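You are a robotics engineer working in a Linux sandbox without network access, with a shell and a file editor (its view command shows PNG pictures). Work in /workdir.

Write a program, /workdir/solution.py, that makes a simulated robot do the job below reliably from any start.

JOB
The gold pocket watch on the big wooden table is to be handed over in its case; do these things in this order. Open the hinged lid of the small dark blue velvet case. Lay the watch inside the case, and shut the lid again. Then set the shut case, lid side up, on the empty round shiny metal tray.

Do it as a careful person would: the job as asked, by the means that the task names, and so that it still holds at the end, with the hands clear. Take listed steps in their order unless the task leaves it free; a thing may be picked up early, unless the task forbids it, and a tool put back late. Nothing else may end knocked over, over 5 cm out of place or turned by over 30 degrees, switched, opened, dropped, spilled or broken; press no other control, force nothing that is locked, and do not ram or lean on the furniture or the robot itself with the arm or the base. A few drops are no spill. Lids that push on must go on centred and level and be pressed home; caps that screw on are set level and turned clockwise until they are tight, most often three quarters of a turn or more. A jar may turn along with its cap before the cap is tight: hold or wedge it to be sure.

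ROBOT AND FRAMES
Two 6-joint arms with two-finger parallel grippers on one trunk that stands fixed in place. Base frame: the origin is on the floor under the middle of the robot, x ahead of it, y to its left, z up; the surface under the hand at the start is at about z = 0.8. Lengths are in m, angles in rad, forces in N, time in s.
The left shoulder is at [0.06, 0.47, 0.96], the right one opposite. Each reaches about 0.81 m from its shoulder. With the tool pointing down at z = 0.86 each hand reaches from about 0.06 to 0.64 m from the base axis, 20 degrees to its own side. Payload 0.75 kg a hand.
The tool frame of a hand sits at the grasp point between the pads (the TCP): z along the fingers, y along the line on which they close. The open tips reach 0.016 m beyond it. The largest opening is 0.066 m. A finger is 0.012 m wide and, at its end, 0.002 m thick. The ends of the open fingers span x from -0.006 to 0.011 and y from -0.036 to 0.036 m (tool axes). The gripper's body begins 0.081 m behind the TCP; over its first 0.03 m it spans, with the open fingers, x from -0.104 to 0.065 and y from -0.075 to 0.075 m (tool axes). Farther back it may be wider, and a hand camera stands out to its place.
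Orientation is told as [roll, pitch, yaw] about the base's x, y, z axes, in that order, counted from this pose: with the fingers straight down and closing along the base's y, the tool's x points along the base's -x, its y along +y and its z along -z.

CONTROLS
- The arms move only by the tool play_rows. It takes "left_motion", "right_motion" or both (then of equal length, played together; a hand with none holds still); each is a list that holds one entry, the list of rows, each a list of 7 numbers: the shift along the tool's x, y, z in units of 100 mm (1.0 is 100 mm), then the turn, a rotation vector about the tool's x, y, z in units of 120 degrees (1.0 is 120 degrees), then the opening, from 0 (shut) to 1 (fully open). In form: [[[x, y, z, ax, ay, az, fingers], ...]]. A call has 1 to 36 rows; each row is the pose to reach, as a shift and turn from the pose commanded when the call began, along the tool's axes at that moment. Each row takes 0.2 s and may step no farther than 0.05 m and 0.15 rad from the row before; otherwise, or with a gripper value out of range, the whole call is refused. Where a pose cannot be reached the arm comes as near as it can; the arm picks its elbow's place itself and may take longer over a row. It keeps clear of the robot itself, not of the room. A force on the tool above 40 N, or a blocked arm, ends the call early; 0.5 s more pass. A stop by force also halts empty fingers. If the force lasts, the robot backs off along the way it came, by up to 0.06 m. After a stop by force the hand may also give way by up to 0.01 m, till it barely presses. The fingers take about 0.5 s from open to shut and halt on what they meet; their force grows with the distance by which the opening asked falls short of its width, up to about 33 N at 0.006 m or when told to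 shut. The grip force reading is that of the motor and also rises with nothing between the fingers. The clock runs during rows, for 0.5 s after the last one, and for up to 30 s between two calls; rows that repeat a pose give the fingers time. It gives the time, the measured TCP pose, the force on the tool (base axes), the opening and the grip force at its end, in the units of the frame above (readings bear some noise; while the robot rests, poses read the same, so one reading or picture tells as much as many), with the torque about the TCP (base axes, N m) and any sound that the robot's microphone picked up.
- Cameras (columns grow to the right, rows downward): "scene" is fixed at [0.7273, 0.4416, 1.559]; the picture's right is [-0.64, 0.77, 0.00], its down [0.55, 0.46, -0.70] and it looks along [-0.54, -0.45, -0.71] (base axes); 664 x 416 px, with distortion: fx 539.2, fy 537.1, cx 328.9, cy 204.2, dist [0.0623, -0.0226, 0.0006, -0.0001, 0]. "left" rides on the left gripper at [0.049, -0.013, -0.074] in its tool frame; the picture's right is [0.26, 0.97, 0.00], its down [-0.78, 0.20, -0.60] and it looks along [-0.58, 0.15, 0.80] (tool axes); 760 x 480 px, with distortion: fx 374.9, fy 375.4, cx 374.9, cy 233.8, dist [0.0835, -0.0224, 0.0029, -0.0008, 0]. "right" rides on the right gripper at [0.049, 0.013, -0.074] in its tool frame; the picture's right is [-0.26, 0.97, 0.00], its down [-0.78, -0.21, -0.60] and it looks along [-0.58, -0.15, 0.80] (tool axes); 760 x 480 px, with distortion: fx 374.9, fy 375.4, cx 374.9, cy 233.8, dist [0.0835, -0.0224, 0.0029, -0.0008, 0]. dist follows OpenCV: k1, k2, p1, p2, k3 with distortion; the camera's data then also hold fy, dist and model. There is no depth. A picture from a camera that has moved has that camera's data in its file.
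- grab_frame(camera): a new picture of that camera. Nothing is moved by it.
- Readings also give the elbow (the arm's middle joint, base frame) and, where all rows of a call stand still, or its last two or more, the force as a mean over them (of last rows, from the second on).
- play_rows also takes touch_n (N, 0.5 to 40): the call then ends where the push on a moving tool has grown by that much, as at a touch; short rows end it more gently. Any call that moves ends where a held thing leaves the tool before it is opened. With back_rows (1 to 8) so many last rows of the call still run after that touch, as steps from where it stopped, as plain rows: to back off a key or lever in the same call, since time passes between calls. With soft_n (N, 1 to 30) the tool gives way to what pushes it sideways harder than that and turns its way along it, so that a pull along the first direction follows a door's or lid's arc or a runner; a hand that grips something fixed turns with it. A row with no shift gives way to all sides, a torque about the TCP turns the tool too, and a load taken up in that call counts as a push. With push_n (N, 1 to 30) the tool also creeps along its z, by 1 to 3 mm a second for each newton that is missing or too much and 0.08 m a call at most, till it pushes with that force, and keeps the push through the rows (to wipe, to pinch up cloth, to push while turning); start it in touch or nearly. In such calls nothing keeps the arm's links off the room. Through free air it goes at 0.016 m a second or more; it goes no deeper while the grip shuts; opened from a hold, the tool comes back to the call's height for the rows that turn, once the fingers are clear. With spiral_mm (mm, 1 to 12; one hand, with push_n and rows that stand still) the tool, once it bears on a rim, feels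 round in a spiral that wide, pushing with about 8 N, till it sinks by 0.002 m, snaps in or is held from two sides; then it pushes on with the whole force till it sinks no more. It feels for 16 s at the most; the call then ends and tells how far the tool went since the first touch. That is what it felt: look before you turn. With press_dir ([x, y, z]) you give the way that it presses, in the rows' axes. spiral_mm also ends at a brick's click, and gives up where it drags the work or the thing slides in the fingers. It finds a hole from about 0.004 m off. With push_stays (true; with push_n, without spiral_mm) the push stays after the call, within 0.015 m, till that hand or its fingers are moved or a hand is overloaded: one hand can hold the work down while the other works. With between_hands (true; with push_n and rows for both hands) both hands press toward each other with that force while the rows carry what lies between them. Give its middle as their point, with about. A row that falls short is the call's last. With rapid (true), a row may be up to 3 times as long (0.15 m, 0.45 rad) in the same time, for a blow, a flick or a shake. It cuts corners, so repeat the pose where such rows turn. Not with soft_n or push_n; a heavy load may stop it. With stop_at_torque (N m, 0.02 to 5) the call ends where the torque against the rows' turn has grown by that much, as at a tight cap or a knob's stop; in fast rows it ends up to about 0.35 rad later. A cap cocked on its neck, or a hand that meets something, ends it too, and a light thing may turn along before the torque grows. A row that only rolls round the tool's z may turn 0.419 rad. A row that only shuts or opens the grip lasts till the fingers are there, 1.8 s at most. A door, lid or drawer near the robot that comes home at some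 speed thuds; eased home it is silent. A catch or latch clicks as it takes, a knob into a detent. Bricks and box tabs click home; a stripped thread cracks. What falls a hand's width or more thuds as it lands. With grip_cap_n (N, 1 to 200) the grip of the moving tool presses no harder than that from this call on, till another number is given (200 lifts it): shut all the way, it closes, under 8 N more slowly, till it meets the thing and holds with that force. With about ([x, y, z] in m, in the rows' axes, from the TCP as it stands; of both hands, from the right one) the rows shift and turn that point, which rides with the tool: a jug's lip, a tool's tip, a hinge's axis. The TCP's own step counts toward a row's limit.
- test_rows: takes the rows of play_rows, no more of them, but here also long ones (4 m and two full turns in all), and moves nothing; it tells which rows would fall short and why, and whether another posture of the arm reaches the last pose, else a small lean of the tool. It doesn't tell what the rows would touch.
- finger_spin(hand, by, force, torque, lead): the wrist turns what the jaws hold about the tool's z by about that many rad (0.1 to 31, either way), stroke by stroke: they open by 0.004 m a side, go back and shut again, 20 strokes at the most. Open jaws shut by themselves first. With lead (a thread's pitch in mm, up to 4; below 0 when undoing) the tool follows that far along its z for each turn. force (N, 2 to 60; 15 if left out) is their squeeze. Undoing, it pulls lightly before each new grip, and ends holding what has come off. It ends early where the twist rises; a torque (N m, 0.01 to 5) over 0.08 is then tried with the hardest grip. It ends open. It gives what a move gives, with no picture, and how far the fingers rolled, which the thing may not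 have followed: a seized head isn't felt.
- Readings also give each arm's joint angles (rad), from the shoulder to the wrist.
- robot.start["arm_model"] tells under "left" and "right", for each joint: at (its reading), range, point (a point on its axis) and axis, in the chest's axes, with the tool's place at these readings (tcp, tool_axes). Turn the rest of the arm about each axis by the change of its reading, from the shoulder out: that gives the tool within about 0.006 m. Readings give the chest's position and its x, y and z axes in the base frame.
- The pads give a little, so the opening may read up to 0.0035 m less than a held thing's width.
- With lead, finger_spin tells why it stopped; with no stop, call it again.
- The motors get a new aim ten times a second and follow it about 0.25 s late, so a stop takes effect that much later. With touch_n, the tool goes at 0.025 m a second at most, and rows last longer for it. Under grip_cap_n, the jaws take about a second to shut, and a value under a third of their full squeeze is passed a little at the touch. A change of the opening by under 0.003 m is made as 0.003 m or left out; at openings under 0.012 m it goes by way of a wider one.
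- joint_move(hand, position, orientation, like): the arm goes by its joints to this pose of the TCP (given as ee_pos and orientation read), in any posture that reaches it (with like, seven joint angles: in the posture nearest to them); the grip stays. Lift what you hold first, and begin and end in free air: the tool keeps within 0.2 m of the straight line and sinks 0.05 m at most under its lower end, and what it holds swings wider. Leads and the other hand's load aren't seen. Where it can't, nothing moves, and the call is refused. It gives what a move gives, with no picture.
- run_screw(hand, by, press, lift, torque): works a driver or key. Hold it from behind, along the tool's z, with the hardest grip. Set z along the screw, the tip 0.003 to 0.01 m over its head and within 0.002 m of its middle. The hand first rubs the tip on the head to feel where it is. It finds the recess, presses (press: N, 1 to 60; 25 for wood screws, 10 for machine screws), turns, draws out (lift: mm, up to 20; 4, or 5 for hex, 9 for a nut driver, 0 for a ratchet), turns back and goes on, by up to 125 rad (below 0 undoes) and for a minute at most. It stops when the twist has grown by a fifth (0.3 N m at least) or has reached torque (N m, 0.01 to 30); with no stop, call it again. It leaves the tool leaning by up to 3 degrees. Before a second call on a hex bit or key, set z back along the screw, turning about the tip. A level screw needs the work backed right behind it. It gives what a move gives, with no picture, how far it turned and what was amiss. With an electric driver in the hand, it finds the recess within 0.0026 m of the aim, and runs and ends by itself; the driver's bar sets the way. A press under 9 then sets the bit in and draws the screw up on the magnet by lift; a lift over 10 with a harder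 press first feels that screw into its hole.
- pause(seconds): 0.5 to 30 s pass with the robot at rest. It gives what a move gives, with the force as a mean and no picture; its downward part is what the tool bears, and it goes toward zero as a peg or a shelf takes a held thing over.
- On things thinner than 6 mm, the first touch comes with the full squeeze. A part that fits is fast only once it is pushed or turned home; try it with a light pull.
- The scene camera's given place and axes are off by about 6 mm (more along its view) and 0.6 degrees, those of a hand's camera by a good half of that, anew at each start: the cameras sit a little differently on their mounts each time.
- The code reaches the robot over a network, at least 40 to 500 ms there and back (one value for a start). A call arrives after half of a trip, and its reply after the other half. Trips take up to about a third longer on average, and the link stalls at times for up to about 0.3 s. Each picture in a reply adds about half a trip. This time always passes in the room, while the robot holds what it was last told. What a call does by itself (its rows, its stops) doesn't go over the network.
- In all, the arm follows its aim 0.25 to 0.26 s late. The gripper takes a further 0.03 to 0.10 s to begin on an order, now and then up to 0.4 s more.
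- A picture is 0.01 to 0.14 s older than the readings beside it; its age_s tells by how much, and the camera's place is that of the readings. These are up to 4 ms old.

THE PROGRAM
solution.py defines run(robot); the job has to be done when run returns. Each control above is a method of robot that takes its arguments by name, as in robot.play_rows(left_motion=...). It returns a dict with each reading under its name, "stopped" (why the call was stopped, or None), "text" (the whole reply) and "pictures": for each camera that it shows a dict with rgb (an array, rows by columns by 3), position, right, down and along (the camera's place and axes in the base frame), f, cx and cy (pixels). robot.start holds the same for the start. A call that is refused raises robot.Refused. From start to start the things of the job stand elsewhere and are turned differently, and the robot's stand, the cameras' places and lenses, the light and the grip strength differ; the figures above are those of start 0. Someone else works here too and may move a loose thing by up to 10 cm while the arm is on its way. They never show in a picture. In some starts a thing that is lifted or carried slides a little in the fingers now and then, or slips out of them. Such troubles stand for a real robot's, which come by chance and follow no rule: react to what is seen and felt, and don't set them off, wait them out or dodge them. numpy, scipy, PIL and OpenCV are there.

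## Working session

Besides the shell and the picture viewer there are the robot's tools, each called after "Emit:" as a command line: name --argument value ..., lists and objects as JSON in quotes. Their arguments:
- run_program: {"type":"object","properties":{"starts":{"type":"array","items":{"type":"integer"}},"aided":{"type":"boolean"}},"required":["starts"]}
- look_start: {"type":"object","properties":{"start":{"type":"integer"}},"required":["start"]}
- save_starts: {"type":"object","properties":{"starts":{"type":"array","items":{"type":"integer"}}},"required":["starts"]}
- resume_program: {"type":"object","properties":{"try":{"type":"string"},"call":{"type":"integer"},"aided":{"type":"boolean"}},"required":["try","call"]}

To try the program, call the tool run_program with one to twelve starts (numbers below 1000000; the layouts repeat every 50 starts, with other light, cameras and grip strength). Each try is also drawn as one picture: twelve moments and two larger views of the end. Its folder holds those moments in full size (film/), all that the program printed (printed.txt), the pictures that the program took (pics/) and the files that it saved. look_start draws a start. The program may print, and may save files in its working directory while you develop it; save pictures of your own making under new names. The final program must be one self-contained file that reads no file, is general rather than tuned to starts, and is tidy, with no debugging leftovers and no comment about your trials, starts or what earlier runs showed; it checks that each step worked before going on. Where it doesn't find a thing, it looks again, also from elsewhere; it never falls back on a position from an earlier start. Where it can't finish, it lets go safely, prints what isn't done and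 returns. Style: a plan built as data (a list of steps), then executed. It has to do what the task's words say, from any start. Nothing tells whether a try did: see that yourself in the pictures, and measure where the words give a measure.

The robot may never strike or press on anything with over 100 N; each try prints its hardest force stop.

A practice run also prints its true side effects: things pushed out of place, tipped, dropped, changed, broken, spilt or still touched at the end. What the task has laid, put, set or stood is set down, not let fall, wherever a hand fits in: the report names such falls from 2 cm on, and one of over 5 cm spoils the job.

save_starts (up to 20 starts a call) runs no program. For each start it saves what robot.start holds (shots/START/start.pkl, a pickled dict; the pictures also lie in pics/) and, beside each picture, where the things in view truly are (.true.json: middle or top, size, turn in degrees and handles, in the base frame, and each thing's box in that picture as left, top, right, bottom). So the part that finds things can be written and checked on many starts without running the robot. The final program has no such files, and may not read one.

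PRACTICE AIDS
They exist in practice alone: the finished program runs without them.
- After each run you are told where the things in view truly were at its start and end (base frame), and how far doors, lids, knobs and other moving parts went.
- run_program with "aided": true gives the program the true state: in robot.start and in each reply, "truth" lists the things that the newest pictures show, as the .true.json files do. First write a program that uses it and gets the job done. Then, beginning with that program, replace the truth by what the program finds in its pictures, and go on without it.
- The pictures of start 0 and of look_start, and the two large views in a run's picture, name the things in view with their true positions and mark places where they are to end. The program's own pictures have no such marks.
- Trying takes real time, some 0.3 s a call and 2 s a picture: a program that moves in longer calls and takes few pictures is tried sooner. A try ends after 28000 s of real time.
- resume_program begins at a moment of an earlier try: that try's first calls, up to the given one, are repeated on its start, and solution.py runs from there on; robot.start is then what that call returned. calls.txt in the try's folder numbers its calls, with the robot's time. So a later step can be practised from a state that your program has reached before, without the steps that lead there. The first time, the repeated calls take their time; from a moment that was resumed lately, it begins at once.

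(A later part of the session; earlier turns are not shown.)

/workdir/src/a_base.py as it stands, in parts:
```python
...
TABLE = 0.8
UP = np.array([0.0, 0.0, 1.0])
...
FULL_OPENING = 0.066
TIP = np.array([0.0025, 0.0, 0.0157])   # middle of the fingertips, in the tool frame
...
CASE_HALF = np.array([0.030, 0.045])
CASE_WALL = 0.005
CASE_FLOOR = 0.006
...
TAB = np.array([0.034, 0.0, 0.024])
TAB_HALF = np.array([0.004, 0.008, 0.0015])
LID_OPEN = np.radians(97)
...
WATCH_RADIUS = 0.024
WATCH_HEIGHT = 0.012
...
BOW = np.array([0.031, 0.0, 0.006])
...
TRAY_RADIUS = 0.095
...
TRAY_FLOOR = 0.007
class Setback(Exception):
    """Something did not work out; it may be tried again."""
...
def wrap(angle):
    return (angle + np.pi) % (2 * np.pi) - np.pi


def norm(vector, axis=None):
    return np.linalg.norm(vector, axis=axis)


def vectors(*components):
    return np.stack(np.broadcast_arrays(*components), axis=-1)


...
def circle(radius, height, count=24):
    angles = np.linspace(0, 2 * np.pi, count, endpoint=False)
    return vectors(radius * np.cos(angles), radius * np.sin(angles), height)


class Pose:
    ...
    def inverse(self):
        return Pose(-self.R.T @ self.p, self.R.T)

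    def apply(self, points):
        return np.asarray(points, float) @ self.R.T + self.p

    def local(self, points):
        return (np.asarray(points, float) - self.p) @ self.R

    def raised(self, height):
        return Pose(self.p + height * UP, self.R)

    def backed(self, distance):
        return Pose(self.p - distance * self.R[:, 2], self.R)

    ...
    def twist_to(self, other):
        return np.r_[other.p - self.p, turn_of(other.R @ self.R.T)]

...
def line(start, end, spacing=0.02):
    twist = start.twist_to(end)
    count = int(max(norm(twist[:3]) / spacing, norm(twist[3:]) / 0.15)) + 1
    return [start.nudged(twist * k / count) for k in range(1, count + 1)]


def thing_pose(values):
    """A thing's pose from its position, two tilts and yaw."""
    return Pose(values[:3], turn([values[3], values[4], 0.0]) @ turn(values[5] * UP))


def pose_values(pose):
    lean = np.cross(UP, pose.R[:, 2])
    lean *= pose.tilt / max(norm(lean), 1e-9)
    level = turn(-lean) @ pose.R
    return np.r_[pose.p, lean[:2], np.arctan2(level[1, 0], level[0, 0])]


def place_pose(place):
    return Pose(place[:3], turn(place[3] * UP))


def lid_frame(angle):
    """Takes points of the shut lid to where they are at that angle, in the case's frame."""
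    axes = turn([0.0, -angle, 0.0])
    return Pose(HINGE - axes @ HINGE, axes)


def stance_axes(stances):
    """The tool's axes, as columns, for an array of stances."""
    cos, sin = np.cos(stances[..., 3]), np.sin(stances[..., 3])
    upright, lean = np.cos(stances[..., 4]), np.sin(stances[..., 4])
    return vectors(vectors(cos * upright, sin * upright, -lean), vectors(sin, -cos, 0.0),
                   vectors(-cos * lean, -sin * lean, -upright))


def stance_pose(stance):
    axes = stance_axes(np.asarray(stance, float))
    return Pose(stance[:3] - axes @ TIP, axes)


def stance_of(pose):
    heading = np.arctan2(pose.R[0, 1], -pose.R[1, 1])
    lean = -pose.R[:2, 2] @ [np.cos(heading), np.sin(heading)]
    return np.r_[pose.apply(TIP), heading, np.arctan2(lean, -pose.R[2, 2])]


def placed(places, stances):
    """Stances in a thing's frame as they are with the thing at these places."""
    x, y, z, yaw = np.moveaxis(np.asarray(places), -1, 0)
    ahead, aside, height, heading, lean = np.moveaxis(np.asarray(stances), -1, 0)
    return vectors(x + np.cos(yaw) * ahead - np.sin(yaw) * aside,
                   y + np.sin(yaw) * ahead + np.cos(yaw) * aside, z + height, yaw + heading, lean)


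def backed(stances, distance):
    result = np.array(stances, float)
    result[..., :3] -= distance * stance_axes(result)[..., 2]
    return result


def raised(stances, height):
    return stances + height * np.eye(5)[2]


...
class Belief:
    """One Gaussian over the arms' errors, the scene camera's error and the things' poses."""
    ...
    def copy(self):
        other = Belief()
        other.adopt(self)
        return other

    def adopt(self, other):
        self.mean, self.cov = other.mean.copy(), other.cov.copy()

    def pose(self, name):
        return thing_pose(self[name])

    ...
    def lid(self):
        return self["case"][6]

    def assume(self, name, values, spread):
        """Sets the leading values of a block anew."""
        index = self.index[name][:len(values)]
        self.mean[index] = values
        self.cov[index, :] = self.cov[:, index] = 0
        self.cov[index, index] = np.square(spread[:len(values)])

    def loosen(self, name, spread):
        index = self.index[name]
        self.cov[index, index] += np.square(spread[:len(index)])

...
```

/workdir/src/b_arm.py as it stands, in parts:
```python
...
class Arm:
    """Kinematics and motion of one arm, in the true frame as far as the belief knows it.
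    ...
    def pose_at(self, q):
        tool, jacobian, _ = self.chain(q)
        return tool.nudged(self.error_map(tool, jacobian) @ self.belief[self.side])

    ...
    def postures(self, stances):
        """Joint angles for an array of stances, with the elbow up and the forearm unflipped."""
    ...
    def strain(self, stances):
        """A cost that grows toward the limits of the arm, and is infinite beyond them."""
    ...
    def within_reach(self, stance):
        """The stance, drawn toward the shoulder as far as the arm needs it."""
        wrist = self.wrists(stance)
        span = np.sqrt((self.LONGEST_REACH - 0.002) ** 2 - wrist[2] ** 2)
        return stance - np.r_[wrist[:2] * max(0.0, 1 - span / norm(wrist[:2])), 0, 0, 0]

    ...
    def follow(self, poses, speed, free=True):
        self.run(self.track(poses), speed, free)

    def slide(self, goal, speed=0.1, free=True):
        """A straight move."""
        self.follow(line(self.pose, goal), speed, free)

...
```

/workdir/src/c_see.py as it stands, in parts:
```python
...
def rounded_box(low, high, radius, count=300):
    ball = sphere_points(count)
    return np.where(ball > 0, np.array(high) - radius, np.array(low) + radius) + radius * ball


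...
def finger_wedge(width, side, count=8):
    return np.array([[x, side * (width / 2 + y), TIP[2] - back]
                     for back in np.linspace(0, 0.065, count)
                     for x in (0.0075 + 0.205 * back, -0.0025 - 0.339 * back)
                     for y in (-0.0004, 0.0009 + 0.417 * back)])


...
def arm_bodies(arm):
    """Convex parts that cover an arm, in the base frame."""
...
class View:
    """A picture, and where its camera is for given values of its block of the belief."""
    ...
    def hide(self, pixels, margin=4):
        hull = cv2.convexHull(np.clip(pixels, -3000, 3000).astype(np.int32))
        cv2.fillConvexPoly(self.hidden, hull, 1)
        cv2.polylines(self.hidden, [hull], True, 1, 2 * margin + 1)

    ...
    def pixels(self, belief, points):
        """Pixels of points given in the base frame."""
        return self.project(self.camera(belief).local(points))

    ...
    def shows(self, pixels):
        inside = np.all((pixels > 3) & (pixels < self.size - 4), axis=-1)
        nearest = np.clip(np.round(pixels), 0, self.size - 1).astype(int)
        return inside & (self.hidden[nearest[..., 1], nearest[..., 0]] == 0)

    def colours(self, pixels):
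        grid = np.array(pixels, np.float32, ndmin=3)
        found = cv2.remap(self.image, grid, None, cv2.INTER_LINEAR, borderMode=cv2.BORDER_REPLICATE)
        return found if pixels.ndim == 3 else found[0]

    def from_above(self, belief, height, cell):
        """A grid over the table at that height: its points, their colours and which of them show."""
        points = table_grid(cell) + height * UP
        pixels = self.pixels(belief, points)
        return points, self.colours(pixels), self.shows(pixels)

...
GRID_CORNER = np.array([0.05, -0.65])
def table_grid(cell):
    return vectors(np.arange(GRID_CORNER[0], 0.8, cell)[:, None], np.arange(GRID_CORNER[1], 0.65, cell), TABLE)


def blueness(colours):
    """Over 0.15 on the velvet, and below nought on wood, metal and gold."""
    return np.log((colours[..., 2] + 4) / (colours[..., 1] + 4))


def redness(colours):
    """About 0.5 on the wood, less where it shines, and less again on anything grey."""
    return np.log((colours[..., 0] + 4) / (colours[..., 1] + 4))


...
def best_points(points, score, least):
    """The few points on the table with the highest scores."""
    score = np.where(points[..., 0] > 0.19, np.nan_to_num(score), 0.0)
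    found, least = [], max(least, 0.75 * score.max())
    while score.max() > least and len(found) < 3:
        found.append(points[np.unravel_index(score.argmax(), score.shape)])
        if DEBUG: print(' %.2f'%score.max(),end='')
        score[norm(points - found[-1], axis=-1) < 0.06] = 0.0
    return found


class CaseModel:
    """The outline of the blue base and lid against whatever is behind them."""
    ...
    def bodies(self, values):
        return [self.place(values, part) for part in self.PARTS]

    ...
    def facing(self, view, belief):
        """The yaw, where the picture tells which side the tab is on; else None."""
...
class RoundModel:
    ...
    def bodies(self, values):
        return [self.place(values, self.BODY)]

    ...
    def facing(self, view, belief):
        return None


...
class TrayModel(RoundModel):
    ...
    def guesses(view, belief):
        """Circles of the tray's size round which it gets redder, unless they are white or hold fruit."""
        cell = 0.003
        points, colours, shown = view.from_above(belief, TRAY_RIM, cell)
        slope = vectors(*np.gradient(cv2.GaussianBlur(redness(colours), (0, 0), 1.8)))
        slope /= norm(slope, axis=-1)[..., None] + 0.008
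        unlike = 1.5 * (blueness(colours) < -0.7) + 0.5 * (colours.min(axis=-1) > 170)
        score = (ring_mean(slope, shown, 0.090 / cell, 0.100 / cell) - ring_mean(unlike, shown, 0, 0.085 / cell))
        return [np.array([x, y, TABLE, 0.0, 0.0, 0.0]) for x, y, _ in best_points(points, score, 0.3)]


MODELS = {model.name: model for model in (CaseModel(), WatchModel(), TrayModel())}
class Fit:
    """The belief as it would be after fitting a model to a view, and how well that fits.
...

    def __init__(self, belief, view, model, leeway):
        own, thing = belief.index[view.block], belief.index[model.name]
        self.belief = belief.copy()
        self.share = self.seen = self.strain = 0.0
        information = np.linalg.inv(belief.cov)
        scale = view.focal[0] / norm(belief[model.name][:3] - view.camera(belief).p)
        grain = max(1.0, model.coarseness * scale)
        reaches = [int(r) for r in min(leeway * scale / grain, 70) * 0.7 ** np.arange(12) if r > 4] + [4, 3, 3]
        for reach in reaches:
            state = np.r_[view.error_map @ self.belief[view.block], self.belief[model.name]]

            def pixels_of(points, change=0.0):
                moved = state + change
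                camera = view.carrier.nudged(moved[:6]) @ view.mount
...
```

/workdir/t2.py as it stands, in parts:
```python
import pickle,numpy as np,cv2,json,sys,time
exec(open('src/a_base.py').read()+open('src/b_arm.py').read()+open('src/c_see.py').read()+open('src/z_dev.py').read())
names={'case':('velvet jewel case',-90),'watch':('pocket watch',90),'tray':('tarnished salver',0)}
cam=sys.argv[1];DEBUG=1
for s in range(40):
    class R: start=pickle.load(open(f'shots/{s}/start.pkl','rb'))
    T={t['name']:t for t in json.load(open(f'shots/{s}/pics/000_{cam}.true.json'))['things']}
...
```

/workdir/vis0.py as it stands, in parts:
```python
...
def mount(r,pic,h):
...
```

View /workdir/v/b.png

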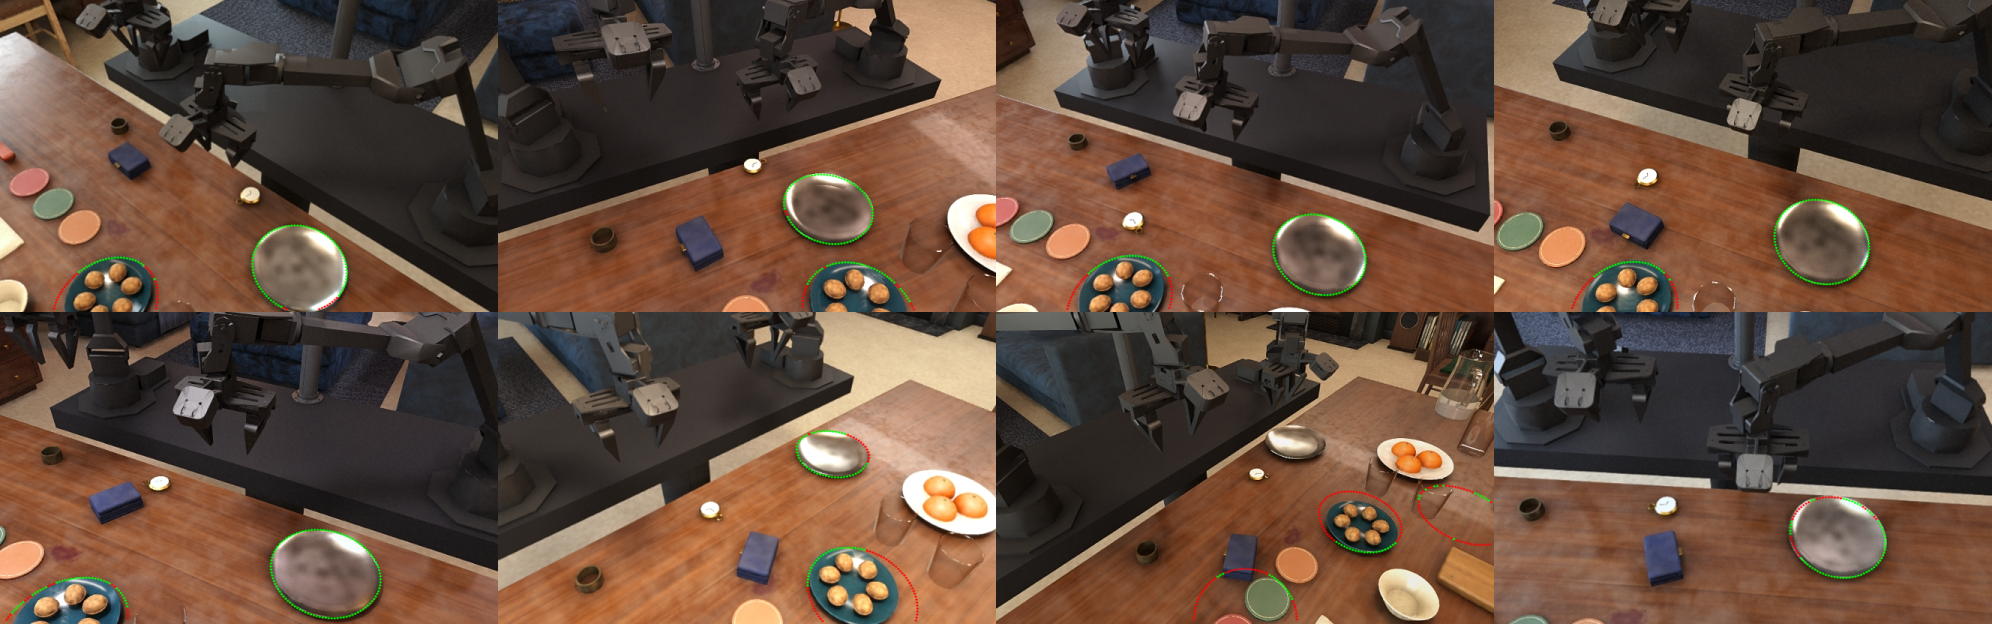

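```bash
cd /workdir && python3 - <<'E'
s=open('src/c_see.py').read()
s=s.replace('''        unlike = 1.5 * (blueness(colours) < -0.7) + 0.5 * (colours.min(axis=-1) > 170)
''','''        coloured = (blueness(colours) < -0.7) | (redness(colours) < -0.12) | (redness(colours) > 0.44)
        unlike = 1.5 * coloured + 0.3 * (colours.min(axis=-1) > 170)
''').replace("unless they are white or hold fruit","and within which it is grey")
open('src/c_see.py','w').write(s)
E
python3 t2.py scene | awk '{printf "%s %s %s | ", $1,$2,$3; i=index($0,"tray"); print substr($0,i)}' | paste - - | sed 's/   */ /g' | cut -c1-120;  (python3 t2.py left; python3 t2.py right) | sed 's/  */ /g; s/case none watch none tray none//' | grep -v '^[0-9]* *$' | cut -c1-130
```

```text
0.58 0.840 case | tray 0.88 s0.9 e 9 	0.84 0.851 case | tray 1.00 s1.0 e 6 
0.81 0.742 case | tray 0.83 s1.0 e 6 	0.80 0.843 case | tray 0.98 s1.0 e 22 
0.73 0.764 case | tray 0.89 s1.0 e 19 	0.77 0.59 0.875 | tray 1.00 s1.0 e 5 
0.80 0.806 case | tray 1.00 s1.0 e 0 	0.81 0.827 case | tray 1.00 s1.0 e 9 
0.74 0.878 case | tray 1.00 s1.0 e 13 	0.72 0.809 case | tray 0.94 s1.0 e 11 
0.74 0.8110 case | tray 1.00 s1.0 e 9 	0.77 0.8311 case | tray 1.00 s1.0 e 10 
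0.74 0.63 0.8112 | tray 1.00 s0.9 e 8 	0.72 0.8713 case | tray 1.00 s1.0 e 15 
0.79 0.8514 case | tray 1.00 s1.0 e 3 	0.82 0.8615 case | tray 1.00 s1.0 e 1 
0.79 0.8016 case | tray 0.93 s1.0 e 4 	0.53 0.8417 case | tray 1.00 s1.0 e 11 
0.67 0.8518 case | tray 1.00 s1.0 e 16 	0.71 0.8419 case | tray 1.00 s1.0 e 13 
0.79 0.8520 case | tray 0.93 s0.8 e 1 	0.77 0.8521 case | tray 1.00 s1.0 e 13 
0.79 0.8022 case | tray 0.99 s0.9 e 3 	0.69 0.8423 case | tray 1.00 s1.0 e 7 
0.74 0.8424 case | tray 0.97 s1.0 e 18 	0.70 0.8625 case | tray 0.99 s1.0 e 7 
0.72 0.8126 case | tray 0.91 s1.0 e 10 	0.70 0.8327 case | tray 1.00 s1.0 e 15 
0.64 0.8728 case | tray 1.00 s1.0 e 9 	0.74 0.5329 case | tray 0.77 s1.0 e 1 
0.77 0.8730 case | tray 1.00 s1.0 e 10 	0.69 0.44 0.3531 | tray 0.72/0.20 s1.0 e 14 
0.72 0.8132 case | tray 1.00 s1.0 e 23 	0.75 0.8533 case | tray 0.97 s1.0 e 20 
0.81 0.8334 case | tray 0.94 s1.0 e 5 	0.68 0.7535 case | tray 0.66 s1.0 e 15 
0.77 0.8736 case | tray 1.00 s1.0 e 2 	0.72 0.8437 case | tray 0.98 s1.0 e 10 
0.67 0.8538 case | tray 0.96 s1.0 e 7 	0.65 0.8639 case | tray 1.00 s1.0 e 3 
 0.46 0.43 0.34 0.320 case none (vis) watch 0.00/0.21 s0.8 e526 tray 0.22/0.18 s0.4 e297 
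 0.50 0.47 0.45 0.771 case none watch 0.45/0.40/0.07 s0.5 e528 tray 0.97 s0.8 e 4 
 0.45 0.41 0.40 0.752 case none (vis) watch 0.40/0.00/0.09 s1.0 e420 tray 0.84 s0.6 e 7 
 0.39 0.34 0.31 0.573 case 0.05/0.05/0.06 s0.3 e 13 y28 watch 0.00/0.33/0.13 s1.0 e293 tray 0.67 s0.8 e 3 
 0.38 0.33 0.31 0.48 0.404 case none (vis) watch 0.27/0.33/0.04 s1.0 e548 tray 0.40/0.28 s0.5 e 24 
 0.42 0.37 0.32 0.755 case none (vis) watch 0.36/0.40/0.17 s0.6 e502 tray 0.98 s0.5 e 2 
 0.37 0.30 0.29 0.766 case none watch 0.36/0.14/0.12 s0.6 e453 tray 0.93 s0.4 e 9 
 0.54 0.41 0.607 case none (vis) watch 0.46/0.00 s0.5 e408 tray 0.58 s0.7 e 48 
 0.47 0.42 0.39 0.618 case 0.84/0.70/1.00 s0.5 e 4 y-2 watch 0.00/0.50/0.15 s1.0 e424 tray 0.76 s0.9 e 12 
 0.70 0.729 case 0.15/0.80/0.19 s0.2 e 29 y-89 watch 1.00 s0.9 e 13 y0 tray 0.81 s0.8 e 3 
 0.41 0.38 0.33 0.8210 case 0.84/1.00/0.84 s0.3 e 2 watch 0.06/0.38/0.38 s1.0 e452 tray 1.00 s0.8 e 12 
 0.45 0.43 0.40 0.7611 case none watch 0.21/0.25/0.28 s0.5 e293 tray 0.92 s0.8 e 10 
 0.61 0.53 0.8012 case 1.00/0.97/0.97 s0.1 e 19 y3 watch 1.00/0.33 s0.4 e 16 tray 1.00 s0.8 e 5 
 0.78 0.7113 case 0.85/0.87/0.87 s0.5 e 9 watch 1.00 s0.6 e 22 y-0 tray 0.94 s0.8 e 15 
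 0.47 0.46 0.6514 case none (vis) watch 0.38/0.39 s0.5 e294 tray 0.63 s0.8 e 21 
 0.40 0.37 0.8415 case none watch 0.25/0.40 s1.0 e463 tray 0.99 s0.8 e 3 
 0.40 0.39 0.39 0.6916 case 0.97/0.97/0.97 s0.2 e 25 y-0 watch 0.21/0.12/0.36 s0.4 e481 tray 0.82 s0.4 e 11 
 0.45 0.38 0.38 0.6017 case none (vis) watch 0.36/0.17/0.25 s0.6 e538 tray 0.81 s0.9 e 4 
 0.48 0.8118 case none (vis) watch 0.33 s0.9 e468 tray 0.96 s0.5 e 1 
 0.47 0.46 0.42 0.8019 case none (vis) watch 0.46/0.17/0.39 s0.5 e686 tray 0.99 s0.8 e 20 
 0.76 0.6520 case 0.85/0.85/0.88 s0.2 e 25 y1 watch 1.00 s0.8 e 13 y1 tray 1.00 s0.4 e 20 
 0.40 0.36 0.7121 case none watch 0.33/0.03 s0.6 e312 y118 tray 0.69 s0.6 e 15 
 0.49 0.36 0.6622 case none watch 0.50/0.04 s1.0 e365 tray 0.81 s0.5 e 12 
 0.56 0.47 0.45 0.8123 case 0.94/0.94/0.93 s0.2 e 34 y-2 watch 1.00/0.11/0.38 s0.4 e 19 tray 0.96 s0.8 e 19 
 0.46 0.44 0.38 0.7924 case 1.00/1.00/1.00 s0.1 e 20 y-7 watch 0.96/0.14/0.17 s0.4 e 14 tray 0.83 s0.8 e 26 
 0.75 0.8125 case none (vis) watch 1.00 s0.8 e 13 y0 tray 0.97 s0.8 e 6 
 0.66 0.8526 case none watch 0.90 s1.0 e 17 y-1 tray 1.00 s0.8 e 13 
 0.73 0.7927 case none watch 0.93 s1.0 e 13 y0 tray 0.99 s0.7 e 7 
 0.39 0.34 0.34 0.6028 case 0.59/0.80/1.00 s0.2 e 7 y-1 watch 0.21/0.09/0.29 s1.0 e416 tray 0.77 s0.9 e 17 
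 0.69 0.8229 case none watch 1.00 s1.0 e 23 y2 tray 1.00 s0.8 e 14 
 0.70 0.8330 case 0.10/0.10/1.00 s0.2 e 19 y3 watch 1.00 s0.7 e 14 y3 tray 0.99 s0.8 e 5 
 0.55 0.8231 case none (vis) watch 1.00 s0.5 e 19 y-1 tray 0.98 s0.6 e 18 
 0.75 0.6532 case 0.88/1.00/1.00 s0.3 e 18 watch 1.00 s0.8 e 15 y-0 tray 0.84 s0.9 e 12 
 0.46 0.46 0.37 0.7933 case 0.21/0.69/0.96 s0.5 e 12 watch 1.00/0.10/0.25 s1.0 e 5 y5 tray 0.97 s0.8 e 26 
 0.38 0.38 0.38 0.4834 case none (vis) watch 0.21/0.17/0.00 s0.8 e263 tray 0.59 s0.9 e 24 
 0.53 0.7935 case 0.98/0.98/0.54 s0.2 e 11 watch 0.33 s0.6 e491 y103 tray 1.00 s0.4 e 8 
 0.73 0.8036 case none (vis) watch 1.00 s0.8 e 13 y-3 tray 1.00 s0.9 e 14 
 0.85 0.6037 case none (vis) watch 1.00 s0.4 e 5 tray 1.00 s0.5 e 7 
 0.60 0.51 0.8138 case none watch 1.00/0.33 s0.9 e 14 tray 1.00 s0.8 e 13 
 0.44 0.33 0.8439 case none (vis) watch 0.33/0.12 s0.6 e597 tray 0.98 s0.6 e 7 
 0.32 0.29 0.27 0.49 0.430 case 0.92/0.92/0.75 s1.0 e 9 y-3 watch 0.26/0.38/0.29 s1.0 e560 tray 0.30/0.17 s0.7 e482 
 0.27 0.27 0.45 0.391 case 1.00/0.80/0.68 s0.6 e 3 y2 watch 0.21/0.33 s1.0 e544 y119 tray 0.22/0.16 s0.8 e620 
 0.29 0.252 case 1.00/0.74/0.62 s0.4 e 16 y2 watch 0.21/0.32 s1.0 e361 tray none 
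 0.41 0.34 0.31 0.483 case 0.91/0.91/0.91 s0.9 e 8 watch 0.17/0.42/0.42 s1.0 e549 tray 0.11 s0.5 e262 
 0.29 0.26 0.38 0.37 0.354 case none (vis) watch 0.28/0.30 s1.0 e471 tray 0.14/0.19/0.20 s0.7 e564 
 0.46 0.39 0.45 0.45 0.385 case 0.89/0.89/0.89 s1.0 e 5 watch 0.17/0.33 s0.7 e181 tray 0.26/0.14/0.09 s0.6 e503 
 0.30 0.29 0.25 0.37 0.316 case none (vis) watch 0.42/0.33/0.21 s1.0 e392 tray 0.38/0.26 s0.5 e532 
 0.32 0.25 0.36 0.347 case none watch 0.32/0.38 s1.0 e546 tray 0.28/0.12 s0.8 e590 
 0.808 case none watch 0.98 s1.0 e 15 y-1 tray none 
 0.76 0.37 0.349 case 0.36/1.00/1.00 s0.3 e 20 watch 0.85 s0.4 e 30 tray 0.01/0.13 s0.6 e336 
 0.43 0.34 0.3210 case 0.99/0.63/0.99 s0.9 e 5 y1 watch 0.39 s1.0 e103 tray 0.31/0.18 s0.8 e405 
 0.35 0.30 0.29 0.41 0.3411 case 0.09/0.49/1.00 s0.3 e 31 watch 0.33/0.46/0.38 s1.0 e625 tray 0.37/0.04 s1.0 e758 
 0.38 0.31 0.30 0.45 0.45 0.3712 case 0.92/0.91/0.91 s0.9 e 7 watch 0.36/0.38/0.46 s1.0 e437 tray 0.27/0.11/0.09 s0.4 e378 
 0.2713 case 0.42/0.84/0.84 s0.3 e 33 y-3 watch 0.38 s1.0 e419 tray none 
 0.28 0.27 0.25 0.4114 case none watch 0.25/0.33/0.17 s1.0 e461 tray 0.17 s0.5 e440 
 0.56 0.43 0.3615 case 1.00/1.00/0.42 s1.0 e 9 y2 watch 1.00 s1.0 e 20 y3 tray 0.24/0.10 s0.9 e343 
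 0.58 0.3516 case 1.00/1.00/1.00 s0.6 e 5 y-1 watch 1.00 s1.0 e 11 y1 tray 0.21 s0.8 e715 
 0.32 0.25 0.3717 case 0.95/0.95/1.00 s0.4 e 19 watch 0.33/0.21 s1.0 e613 tray 0.42 s0.4 e385 
 0.35 0.30 0.30 0.41 0.34 0.3318 case 0.96/0.69/0.42 s0.8 e 11 watch 0.17/0.25/0.38 s1.0 e409 tray 0.18/0.21/0.23 s1.0 e751 
 0.35 0.48 0.3719 case 0.88/0.62/0.88 s0.7 e 17 y178 watch 0.62 s1.0 e517 tray 0.26/0.22 s0.5 e505 
 0.34 0.33 0.3320 case 0.99/0.99/0.99 s0.8 e 2 watch 1.00/0.23/0.42 s0.3 e 20 tray none (vis) 
 0.31 0.28 0.27 0.5521 case 1.00/0.69/1.00 s0.6 e 15 y-1 watch 0.29/0.46/0.38 s1.0 e577 tray 0.23 s0.7 e480 
 0.30 0.28 0.25 0.35 0.3422 case none watch 0.33/0.33/0.25 s1.0 e508 tray 0.11/0.20 s0.5 e442 
 0.74 0.35 0.3123 case none (vis) watch 0.95 s1.0 e 18 y-3 tray 0.11/0.25 s0.8 e451 
 0.28 0.38 0.34 0.3324 case none (vis) watch 0.25 s1.0 e547 tray 0.22/0.17/0.26 s1.0 e675 
 0.37 0.30 0.29 0.49 0.4025 case 0.99/0.99/0.49 s1.0 e 5 watch 0.22/0.42/0.00 s1.0 e514 tray 0.25/0.15 s0.4 e539 
 0.29 0.28 0.2826 case 0.99/0.99/0.97 s0.7 e 6 y-1 watch 0.42/0.24/0.32 s1.0 e498 tray none 
 0.73 0.35 0.3227 case 0.92/0.92/0.92 s1.0 e 5 watch 1.00 s1.0 e 19 y-2 tray 0.16/0.16 s0.8 e476 
 0.76 0.42 0.3628 case 0.95/0.95/0.95 s1.0 e 21 watch 0.89 s0.9 e 26 y-3 tray 0.09/0.09 s0.9 e315 
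 0.32 0.31 0.26 0.41 0.38 0.3229 case none (vis) watch 0.21/0.38/0.12 s1.0 e365 tray 0.34/0.30/0.01 s0.5 e497 
 0.79 0.48 0.42 0.3830 case 0.90/0.90/0.90 s0.7 e 16 watch 1.00 s1.0 e 18 y1 tray 0.07/0.21/0.09 s0.5 e427 
 0.31 0.28 0.26 0.48 0.4031 case 0.87/0.87/0.57 s0.8 e 3 y2 watch 0.26/0.33/0.33 s1.0 e517 tray 0.29/0.12 s0.7 e489 
 0.31 0.30 0.29 0.3332 case none (vis) watch 0.24/0.38/0.35 s1.0 e544 tray 0.12 s0.5 e507 
 0.33 0.28 0.26 0.46 0.42 0.3933 case 0.85/0.84/0.82 s1.0 e 5 watch 0.34/0.38/0.38 s1.0 e580 tray 0.14/0.26/0.36 s1.0 e669 
 0.65 0.3334 case 0.84/0.58/0.85 s0.8 e 5 y2 watch 1.00 s1.0 e 17 y0 tray 0.21 s1.0 e707 
 0.37 0.36 0.34 0.3435 case 1.00/1.00/0.24 s0.8 e 9 watch 0.20 s1.0 e 68 tray 0.13/0.12/0.23 s1.0 e732 
 0.28 0.27 0.26 0.3136 case 1.00/1.00/1.00 s0.4 e 15 watch 0.26/0.38/0.25 s1.0 e467 tray 0.22 s0.5 e482 
 0.68 0.34 0.3237 case 0.95/0.96/0.33 s1.0 e 5 y1 watch 0.88 s1.0 e 15 y3 tray 0.13/0.22 s1.0 e627 
 0.80 0.4438 case 0.89/0.89/0.87 s0.6 e 8 watch 0.98 s1.0 e 17 y3 tray 0.19 s0.4 e403 
 0.32 0.32 0.29 0.3839 case 1.00/1.00/1.00 s0.7 e 11 y-2 watch 0.29/0.07/0.33 s1.0 e481 tray 0.04 s0.4 e457 
```

```bash
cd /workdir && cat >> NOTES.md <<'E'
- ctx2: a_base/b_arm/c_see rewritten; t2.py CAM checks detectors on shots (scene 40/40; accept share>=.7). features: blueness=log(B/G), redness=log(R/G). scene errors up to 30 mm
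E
python3 - <<'E'
s=open('src/c_see.py').read()
s=s.replace("        if DEBUG: print(' %.2f'%score.max(),end='')\n","")
s=s.replace('''    def __init__(self, belief, view, model, leeway):
        own, thing = belief.index[view.block], belief.index[model.name]
        self.belief = belief.copy()
''','''    def __init__(self, belief, view, model, leeway, start=None):
        own, thing = belief.index[view.block], belief.index[model.name]
        self.belief = (start or belief).copy()
''').replace("norm(belief[model.name][:3] - view.camera(belief).p)","norm(self.belief[model.name][:3] - view.camera(self.belief).p)")
open('src/c_see.py','w').write(s)
s=open('src/b_arm.py').read()
open('src/b_arm.py','w').write(s)
E
cat > src/d_plan.py <<'E'
# ---------------------------------------------------------------- how the things are taken

def case_grips():
    """Across the base, beside the tab, with the hand upright or leaning away from the tab."""
    grips = []
    for end in (-1, 1):
        for away in np.radians([0, 12, 24, 36]):
            for camera_side, flare in ((1, 0.33), (-1, 0.2)):
                if camera_side > 0 or away < 0.45:
                    aside = 0.017 + 0.02 * np.tan(max(flare - away, 0.0))
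                    grips.append([0.0, end * aside, 0.005 + 0.005 * np.sin(away),
                                  end * camera_side * np.pi / 2, camera_side * away])
    return np.array(grips)


def watch_grips():
    """Over the middle, with the pads reaching under the widest part and clear of the bow."""
    grips = []
    for heading in np.radians([0, 27, 53, 127, 153, 180, -153, -127, -53, -27]):
        for lean in np.radians([8, 18, 28]):
            height = 0.001 + 0.005 * np.sin(lean)
            behind = (WATCH_HEIGHT / 2 - height) * np.tan(lean)
            grips.append([-behind * np.cos(heading), -behind * np.sin(heading), height, heading, lean])
    return np.array(grips)


Load = namedtuple("Load", "name width opening force grips stages")
CASE = Load("case", 2 * CASE_HALF[0], FULL_OPENING, 28, case_grips(), (0.07, 0.04))
WATCH = Load("watch", 2 * WATCH_RADIUS, 0.06, 20, watch_grips(), (0.055, 0.02))
RADII = {"case": 0.054, "watch": 0.032, "tray": TRAY_RADIUS}

CRUISE = TABLE + 0.12       # of the empty fingertips
CARRY = TABLE + 0.034       # of the underside of a load
TAB_OPENING = 0.034
TAB_LEAN = np.radians(28)
LID_STROKE = np.radians(56)


def tab_pinch(lowest):
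    """The tool's pose on the tab, in the shut lid's frame, for a stroke that goes down to that angle."""
    lean = TAB_LEAN + max(lowest, 0.0)
    return stance_pose([CASE_HALF[0] + 0.002 + 0.005 * abs(np.cos(lean)), 0.0,
                        TAB[2] - 0.003 * np.cos(lean), 0.0, lean])


LID_STANCES = np.array([stance_of(lid_frame(lowest + swing) @ tab_pinch(lowest).backed(distance))
                        for lowest in (0.0, LID_OPEN / 2) for swing in (0.0, LID_OPEN / 2) for distance in (0.0, 0.03)])
LAYING_STANCES = np.array([[0.0, 0.0, CARRY - TABLE, heading, 0.14] for heading in (-0.15, 0.15)])


def hand_points(opening):
    """Points on the fingers and under the gripper's body, in the tool frame."""
    body = vectors(np.linspace(-0.104, 0.065, 8)[:, None], np.linspace(-0.075, 0.075, 7), -0.081).reshape(-1, 3)
    return np.r_[finger_wedge(opening, -1, 5), finger_wedge(opening, 1, 5), body, [[0.055, 0.0, -0.068]]]


# ---------------------------------------------------------------- the table top

def disc(radius):
    return cv2.getStructuringElement(cv2.MORPH_ELLIPSE, (2 * round(radius / Table.CELL) + 1,) * 2)


class Table:
    """Which parts of the table are bare, and how high the things on the others stand."""

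    CELL = 0.0025

    def __init__(self, belief, found):
        self.belief, self.found = belief, found
        self.points = table_grid(self.CELL)
        self.bare = np.zeros(self.points.shape[:2], bool)
        self.clutter = np.zeros(self.bare.shape, np.float32)
        self.edge = 0.0

    def cells(self, points):
        cells = np.round((points[..., :2] - GRID_CORNER) / self.CELL).astype(int)
        cells = np.clip(cells, 0, np.array(self.bare.shape) - 1)
        return cells[..., 0], cells[..., 1]

    def survey(self, view):
        """What a thing of the job hides counts as bare; what has never shown, as cluttered."""
        _, colours, in_view = view.from_above(self.belief, 0.0, self.CELL)
        for name in self.found:
            for body in MODELS[name].bodies(self.belief[name]):
                view.hide(view.pixels(self.belief, body), 9)
        shown = view.shows(view.pixels(self.belief, self.points))
        colours = cv2.GaussianBlur(colours, (0, 0), 1.0)
        wooden = (redness(colours) > 0.2) & (redness(colours) + 0.6 * blueness(colours) > 0.07) & (blueness(colours) < 0)
        wooden &= colours[..., 0] > 0.5 * np.median(colours[..., 0][wooden & in_view].tolist() or [0])
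        self.bare = np.where(shown, wooden, self.bare | in_view)

        solid = cv2.morphologyEx(self.bare.astype(np.uint8), cv2.MORPH_OPEN, disc(0.02))
        middle = solid[:, np.abs(self.points[0, :, 1]) < 0.3]
        self.edge = self.points[int(np.median(middle.argmax(axis=0))), 0, 0]
        covered = (~self.bare & (self.points[..., 0] > self.edge + 0.02)).astype(np.uint8)
        covered = cv2.morphologyEx(cv2.morphologyEx(covered, cv2.MORPH_OPEN, disc(0.003)), cv2.MORPH_CLOSE, disc(0.015))
        large = cv2.morphologyEx(covered, cv2.MORPH_OPEN, disc(0.045))
        crowded = cv2.morphologyEx(large, cv2.MORPH_CLOSE, disc(0.08))
        self.clutter = np.maximum(0.04 * covered, 0.09 * crowded).astype(np.float32)

    def heights(self, without):
        heights = self.clutter.copy()

        def paint(onto, body):
            corners = cv2.convexHull(np.int32(vectors(*self.cells(body)[::-1])))
            return cv2.fillConvexPoly(onto, corners, float(body[:, 2].max() - TABLE + 0.003))

        for name in self.found - set(without):
            for number, body in enumerate(MODELS[name].bodies(self.belief[name])):
                layer = paint(np.zeros_like(heights), body)
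                if (name, number) == ("case", 0):
                    inside = CASE_HALF - CASE_WALL
                    paint(layer, self.belief.pose(name).apply(rounded_box([*-inside, 0], [*inside, 0.003], 0.001, 8)))
                heights = np.maximum(heights, layer)
        return heights

    def clash(self, stances, points, *without):
        """A cost for how deep the tool's points dip into the things on the table, or come near them."""
        heights = self.heights(without)
        spots = np.float32((points - TIP) @ np.swapaxes(stance_axes(stances), -1, -2) + stances[..., None, :3])
        cells = self.cells(spots)
        return sum(weight * np.maximum(TABLE + cv2.dilate(heights, disc(margin))[cells] - spots[..., 2], 0).max(axis=-1)
                   for margin, weight in ((0.003, 400), (0.015, 60)))

    def free_places(self, name):
        """Places where a thing may be put down, with a cost for nearness to others and to the edge."""
        free = (self.heights([name]) == 0) & (self.points[..., 0] > self.edge + 0.005)
        room = self.CELL * cv2.distanceTransform(free.astype(np.uint8), cv2.DIST_L2, 3) - RADII[name]
        spots = vectors(np.arange(0.26, 0.53, 0.02)[:, None], np.arange(-0.34, 0.35, 0.02), TABLE).reshape(-1, 3)
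        spots = spots[room[self.cells(spots)] > 0.006]
        yaws = np.radians(np.arange(0, 360, 20))
        places = np.c_[np.repeat(spots, len(yaws), axis=0), np.tile(yaws, len(spots))]
        return places, 2 * np.maximum(1 - room[self.cells(places)] / 0.05, 0) ** 2


# ---------------------------------------------------------------- choosing hands, grips, places and ways

Move = namedtuple("Move", "cost arm grip place final")


class Planner:
    """A goal is a function of an arm and grips that gives places, and a cost for each place and grip."""

    RELAY = 3.0

    def __init__(self, belief, arms, table):
        self.belief, self.arms, self.table = belief, arms, table

    def holding_costs(self, arm, load, places, grips, *without):
        stances = placed(places[:, None], grips)
        costs = np.maximum(arm.strain(stances), arm.strain(backed(stances, 0.045))) + 0.5 * grips[:, 4] ** 2
        within = np.isfinite(costs)
        costs[within] += self.table.clash(stances[within], hand_points(load.opening), load.name, *without)
        return costs

    def working_costs(self, arm, places, stances):
        """The cost of taking all these stances at a case at each of these places."""
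        stances = placed(places[:, None], stances)
        costs = 1.5 * arm.strain(stances).max(axis=1)
        within = np.isfinite(costs)
        costs[within] += self.table.clash(stances[within], hand_points(TAB_OPENING), "case").max(axis=1)
        return costs

    def bench_costs(self, places):
        """How bad these places of the case are for working its lid and laying the watch in."""
        costs = np.min([self.working_costs(arm, places, np.r_[LID_STANCES, LAYING_STANCES]) for arm in self.arms], axis=0)
        lids = placed(places, np.array([-0.045, 0.0, 0.0, 0.0, 0.0]))
        return costs + 12 * np.maximum(1 - norm(lids[:, :2] - self.belief["watch"][:2], axis=1) / 0.07, 0)

    def to_bench(self, arm, grips):
        places, crowding = self.table.free_places("case")
        return places, self.holding_costs(arm, CASE, places, grips) + (crowding + self.bench_costs(places))[:, None]

    def to_tray(self, arm, grips):
        shifts = np.repeat(np.r_[np.zeros((1, 3)), circle(0.012, 0.0, 8)], 24, axis=0)
        places = np.c_[self.belief["tray"][:3] + TRAY_FLOOR * UP + shifts, np.resize(np.radians(np.arange(0, 360, 15)), len(shifts))]
        return places, self.holding_costs(arm, CASE, places, grips, "tray") + 60 * norm(shifts, axis=1)[:, None]

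    def into_case(self, arm, grips):
        """The bow and the fingers both need the room at the ends; the hand has to clear the lid."""
        skews = np.radians(np.arange(-30, 31, 3))
        bows = np.r_[skews + np.pi / 2, skews - np.pi / 2]
        inside = vectors(0.0, -0.002 * np.sign(bows), CASE_FLOOR, bows, 0.0)
        places = placed(self.belief.place("case"), inside)[:, :4]
        twist = np.abs(wrap(bows[:, None] + grips[:, 3]))
        awkward = 6 * twist ** 2 + 8 * np.maximum(0.5 * twist - grips[:, 4], 0)
        costs = self.holding_costs(arm, WATCH, places, grips, "case") + np.where(twist < 0.42, awkward, np.inf)
        return places, costs + arm.strain(raised(placed(places[:, None], grips), 0.03))

    def by_relay(self, load, goal):
        """The goal of putting a thing down where the next grip takes it to the true goal."""
        places, crowding = self.table.free_places(load.name)
        onward = np.full(len(places), np.inf)
        for arm in self.arms:
            ends = goal(arm, load.grips)[1].min(axis=0, initial=np.inf)
            able = np.isfinite(ends)
            costs = self.holding_costs(arm, load, places, load.grips[able]) + ends[able]
            onward = np.minimum(onward, costs.min(axis=1, initial=np.inf))
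        extra = (crowding + np.minimum(onward, 50) + self.RELAY)[:, None]
        return lambda arm, grips: (places, self.holding_costs(arm, load, places, grips) + extra)

    def best_move(self, load, goal, starts, relay=True):
        """The cheapest move to a goal, or on the way to it. A start is an arm, grips and their costs."""
        source = self.belief.place(load.name)

        def best_for(aim):
            moves = [Move(np.inf, None, None, None, False)]
            for arm, grips, start_costs in starts:
                able = np.isfinite(start_costs)
                places, costs = aim(arm, grips[able])
                way = 3 * norm(places[:, :2] - source[:2], axis=1) + 0.15 * np.abs(wrap(places[:, 3] - source[3]))
                costs = costs + start_costs[able] + way[:, None]
                if costs.size:
                    place, grip = np.unravel_index(costs.argmin(), costs.shape)
                    moves.append(Move(costs[place, grip], arm, grips[able][grip], places[place], aim is goal))
            return min(moves, key=lambda move: move.cost)

        move = best_for(goal)
        if relay and move.cost > self.RELAY:
            move = min(move, best_for(self.by_relay(load, goal)), key=lambda move: move.cost)
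        return move

    def route(self, arm, start, end, points, name):
        """Stances along a low way between two stances, round what stands on the table if need be."""
        vias = vectors(np.arange(0.22, 0.56, 0.04)[:, None], np.arange(-0.4, 0.41, 0.04)).reshape(-1, 2)
        detours = norm(vias - start[:2], axis=1) + norm(vias - end[:2], axis=1) - norm(end[:2] - start[:2])
        vias = np.r_[[(start[:2] + end[:2]) / 2], vias[detours < 0.22]]
        swing = wrap(end[3] - start[3])
        corners, extras = [], []
        for lift in (0.0, 0.03, 0.075):
            for spin in (swing, swing - np.copysign(2 * np.pi, swing)):
                for early in (0.1, 0.5, 0.9):
                    last = np.r_[end[:3], start[3] + spin, end[4]]
                    between = raised(start + early * (last - start), lift)
                    corners += [[raised(start, lift), np.r_[via, between[2:]], raised(last, lift)] for via in vias]
                    extras += [100 * lift + 0.2 * abs(spin) + 0.1 * abs(early - 0.5)] * len(vias)
        corners, share = np.array(corners), np.linspace(0, 1, 13)[:, None]
        paths = np.concatenate([corners[:, [k]] + share[k:] * (corners[:, [k + 1]] - corners[:, [k]]) for k in (0, 1)], axis=1)
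        steps = norm(np.diff(paths[..., :4] * [1, 1, 1, 0.05], axis=1), axis=-1)
        costs = extras + 4 * steps.sum(axis=1) + arm.strain(paths).mean(axis=1)
        costs[np.abs(np.diff(arm.postures(paths)[..., 5], axis=1)).max(axis=1) > 2] = np.inf
        within = np.isfinite(costs)
        if not within.any():
            raise Setback(f"the {arm.side} arm has no way to carry the {name}")
        costs[within] += (self.table.clash(paths[within, 1:], points, name) * steps[within]).sum(axis=1) / 0.03
        return np.r_[[start], paths[costs.argmin()], [end]]


E
cat > src/e_job.py <<'E'
# ---------------------------------------------------------------- the job

Hold = namedtuple("Hold", "load arm grasp width")

PARKED = np.array([0.0, -0.45, 2.0, 0.0, 1.57, 0.0])
# Spreads of a thing's position, tilts, yaw and lid angle.
FLAT = [0.02, 0.02, 0.0003, 0.002, 0.002, 0.3, 0.15]
ASKEW = [0.02, 0.02, 0.008, 0.2, 0.2, 0.3, 0.15]
IN_HAND = [0.003, 0.003, 0.003, 0.1, 0.1, 0.1]
UNTOUCHED = [0.0004, 0.0004, 0.0, 0.0, 0.0, 0.005, 0.0]
TOUCHED = [0.004, 0.004, 0.0, 0.0, 0.0, 0.06, 0.08]


class Job:
    def __init__(self, robot):
        self.robot = robot
        self.belief = Belief()
        self.belief.assume("case", np.zeros(7), [1.0] * 6 + [0.001])
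        self.arms = [Arm(robot, side, self.belief) for side in ("right", "left")]
        self.found, self.faced = set(), set()
        self.table = Table(self.belief, self.found)
        self.planner = Planner(self.belief, self.arms, self.table)
        self.held = None
        self.setbacks = 0
        self.chance = np.random.default_rng(0)

    # -- looking

    def view(self, arm=None, picture=None):
        """A picture from the arm's hand, or else of the scene, with the arms blanked out."""
        camera = arm.side if arm else "scene"
        view = View(picture or self.robot.grab_frame(camera=camera)["pictures"][camera], arm)
        for other in self.arms if arm is None else ():
            for body in arm_bodies(other):
                view.hide(view.pixels(self.belief, body), 6)
        return view

    def spread_at(self, name, values):
        """A thing lies flat on the table, unless it is on or against another."""
        touching = any(norm(values[:2] - self.belief[other][:2]) < RADII[name] + RADII[other] - 0.02
                       for other in self.found - {name})
        return ASKEW if touching else FLAT

    def search(self, name, view):
        """The best fit anywhere in a view, or None."""
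        model, fits = MODELS[name], []
        guesses = model.guesses(view, self.belief)
        for spread in (None, ASKEW):
            for values in guesses:
                belief = self.belief.copy()
                belief.assume(name, values, spread or self.spread_at(name, values))
                fit = Fit(belief, view, model, 0.018)
                if fit.share > (0.62 if name == "tray" else 0.7) and fit.seen > 0.4 and fit.strain < 6:
                    fits.append(fit)
            if fits:
                return max(fits, key=lambda fit: fit.share) if name == "case" else fits[0]
        return None

    def look(self, name, view):
        """Updates the belief of a thing. True if it is seen, False if it is gone, None if it is out of view."""
        model, fit, missed = MODELS[name], None, None
        if self.held and self.held.load.name != name:
            self.follow_load()
            for body in MODELS[self.held.load.name].bodies(self.belief[self.held.load.name]):
                view.hide(view.pixels(self.belief, body), 6)
        prior = self.belief.copy()
        prior.loosen(name, UNTOUCHED)
        if name in self.found:
            fit = Fit(prior, view, model, 0.01)
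            missed = False if fit.seen > 0.3 else None
        if not (fit and fit.seen > 0.2 and fit.share > 0.65 and fit.strain < 5):
            anew = self.search(name, view)
            if anew is None:
                return missed
            start = anew.belief.copy()
            if name == "case" and abs(wrap(start[name][5] - prior[name][5])) > np.pi / 2 and abs(start.lid) < 0.1:
                start.mean[start.index[name][5]] += np.pi
            start.mean[start.index[name][5]] = prior[name][5] + wrap(start[name][5] - prior[name][5])
            fit = Fit(prior, view, model, 0.003, start) if name in self.found else None
            if not (fit and fit.share > 0.9 * anew.share and fit.strain < 5):
                fit = anew
                self.faced.discard(name)
        self.belief.adopt(fit.belief)
        self.found.add(name)
        yaw = model.facing(view, self.belief)
        if yaw is not None:
            self.belief.mean[self.belief.index[name][5]] = yaw
            self.faced.add(name)
        return True

    def vantages(self, name):
        """Arms and stances from which to look for a thing, the likeliest first."""
        spots = [self.belief[name][:2]] if name in self.found else []
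        for spot in spots + [(0.38, -0.25), (0.38, -0.05), (0.38, 0.2), (0.52, -0.2), (0.52, 0.1), (0.28, 0.0)]:
            for arm in sorted(self.arms, key=lambda arm: norm(arm.shoulder[:2] - spot))[:1]:
                for turned in (0.0, 1.2):
                    heading = np.arctan2(*(arm.shoulder[:2] - spot)[::-1]) + turned
                    yield arm, arm.within_reach(backed([*spot, TABLE, heading, 0.15], 0.17))

    def find(self, name):
        """Looks for a thing in the scene's picture, then with the arms away, then from the hands."""
        if self.look(name, self.view()):
            return
        idle = [arm for arm in self.arms if not (self.held and self.held.arm is arm)]
        for arm in idle:
            self.park(arm)
        if self.look(name, self.view()):
            return
        for arm, stance in self.vantages(name) if not self.held else ():
            if np.isfinite(arm.strain(stance)):
                self.travel(arm, stance)
                if self.look(name, self.view(arm)):
                    return
        raise Setback(f"the {name} is not to be seen")

    def take_stock(self, *names):
        """Makes sure of where these things are, and of what else is on the table."""
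        view = self.view()
        seen = {name: self.look(name, view) for name in sorted(MODELS) if not (self.held and self.held.load.name == name)}
        self.table.survey(view)
        for name in names:
            if seen.get(name) is False or name not in self.found:
                self.find(name)

    def keep_in_sight(self, name, arm, goal, closely):
        """Looks from the hand, or else from the scene, and tells of a thing that has been moved."""
        before = goal()
        seen = self.look(name, self.view(arm))
        if not seen and not closely:
            seen = self.look(name, self.view())
        if seen is False or (closely and not seen):
            raise Setback(f"the {name} does not show where it was")
        change = before.twist_to(goal())
        if norm(change[:3]) > 0.04 or norm(change[3:]) > 0.35:
            raise Setback(f"the {name} is not as it was")

    # -- moving the empty hands

    def rise(self, arm):
        """Draws the hand back along its fingers, and up."""
        stance = arm.stance
        if stance[2] < CRUISE - 0.02:
            clear = arm.within_reach(backed(stance, np.clip(TABLE + 0.05 - stance[2], 0.0, 0.05)))
            high = arm.within_reach(np.r_[clear[:2], CRUISE, clear[3], 0.5 * clear[4]])
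            arm.follow(line(arm.pose, stance_pose(clear)) + line(stance_pose(clear), stance_pose(high)), 0.12)

    def glide(self, arm, posture):
        """Goes by the joints, high over the table."""
        self.rise(arm)
        share = np.linspace(0, 1, 16)[:, None]
        path = arm.q + share * (posture - arm.q)
        while True:
            heights = [arm.pose_at(q).apply(TIP)[2] for q in path]
            if min(heights) > min(heights[0], heights[-1], CRUISE) - 0.003:
                return arm.run(path[1:], 0.3)
            path[:, 1:2] -= 0.03 * np.sin(np.pi * share)

    def park(self, arm):
        if np.abs(arm.q - PARKED).max() > 0.1:
            self.glide(arm, PARKED)

    def travel(self, arm, stance):
        for other in self.arms:
            if other is not arm:
                self.park(other)
        self.glide(arm, arm.postures(stance))

    def hover(self, arm, goal):
        """Goes to where the fingers point at a goal from high above it."""
        stance, options = stance_of(goal), []
        height = max(CRUISE - stance[2], 0.06)
        for kept in (1.0, 0.5, 0.0):
            lean = kept * stance[4]
            wanted = backed(np.r_[stance[:4], lean], height / np.cos(lean))
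            able = arm.within_reach(wanted)
            options.append((arm.strain(able) + 50 * norm(able - wanted) - 0.5 * kept, able))
        cost, stance = min(options, key=lambda option: option[0])
        if not np.isfinite(cost):
            raise Setback(f"the {arm.side} arm cannot get over its goal")
        self.travel(arm, stance)

    def close_in(self, arm, name, goal, stages, opening):
        """Brings the open fingers to a goal on a thing, in stages, with a look before each."""
        if norm(arm.pose.p - goal().p) > stages[0] + 0.01:
            self.hover(arm, goal())
            self.keep_in_sight(name, arm, goal, False)
            arm.opening = opening
            arm.slide(stance_pose(arm.within_reach(stance_of(goal().backed(stages[0])))))
            self.keep_in_sight(name, arm, goal, True)
        for distance, tries, within in ((stages[1], 4, 0.0012), (0.0, 2, 0.002)):
            for _ in range(tries):
                arm.slide(goal().backed(distance), 0.06)
                self.keep_in_sight(name, arm, goal, True)
                miss = goal().backed(distance).local(arm.pose.p)
                if norm(miss * [0.6, 1.0, 0.3 if distance else 1.0]) < within:
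                    break

    # -- carrying

    def follow_load(self):
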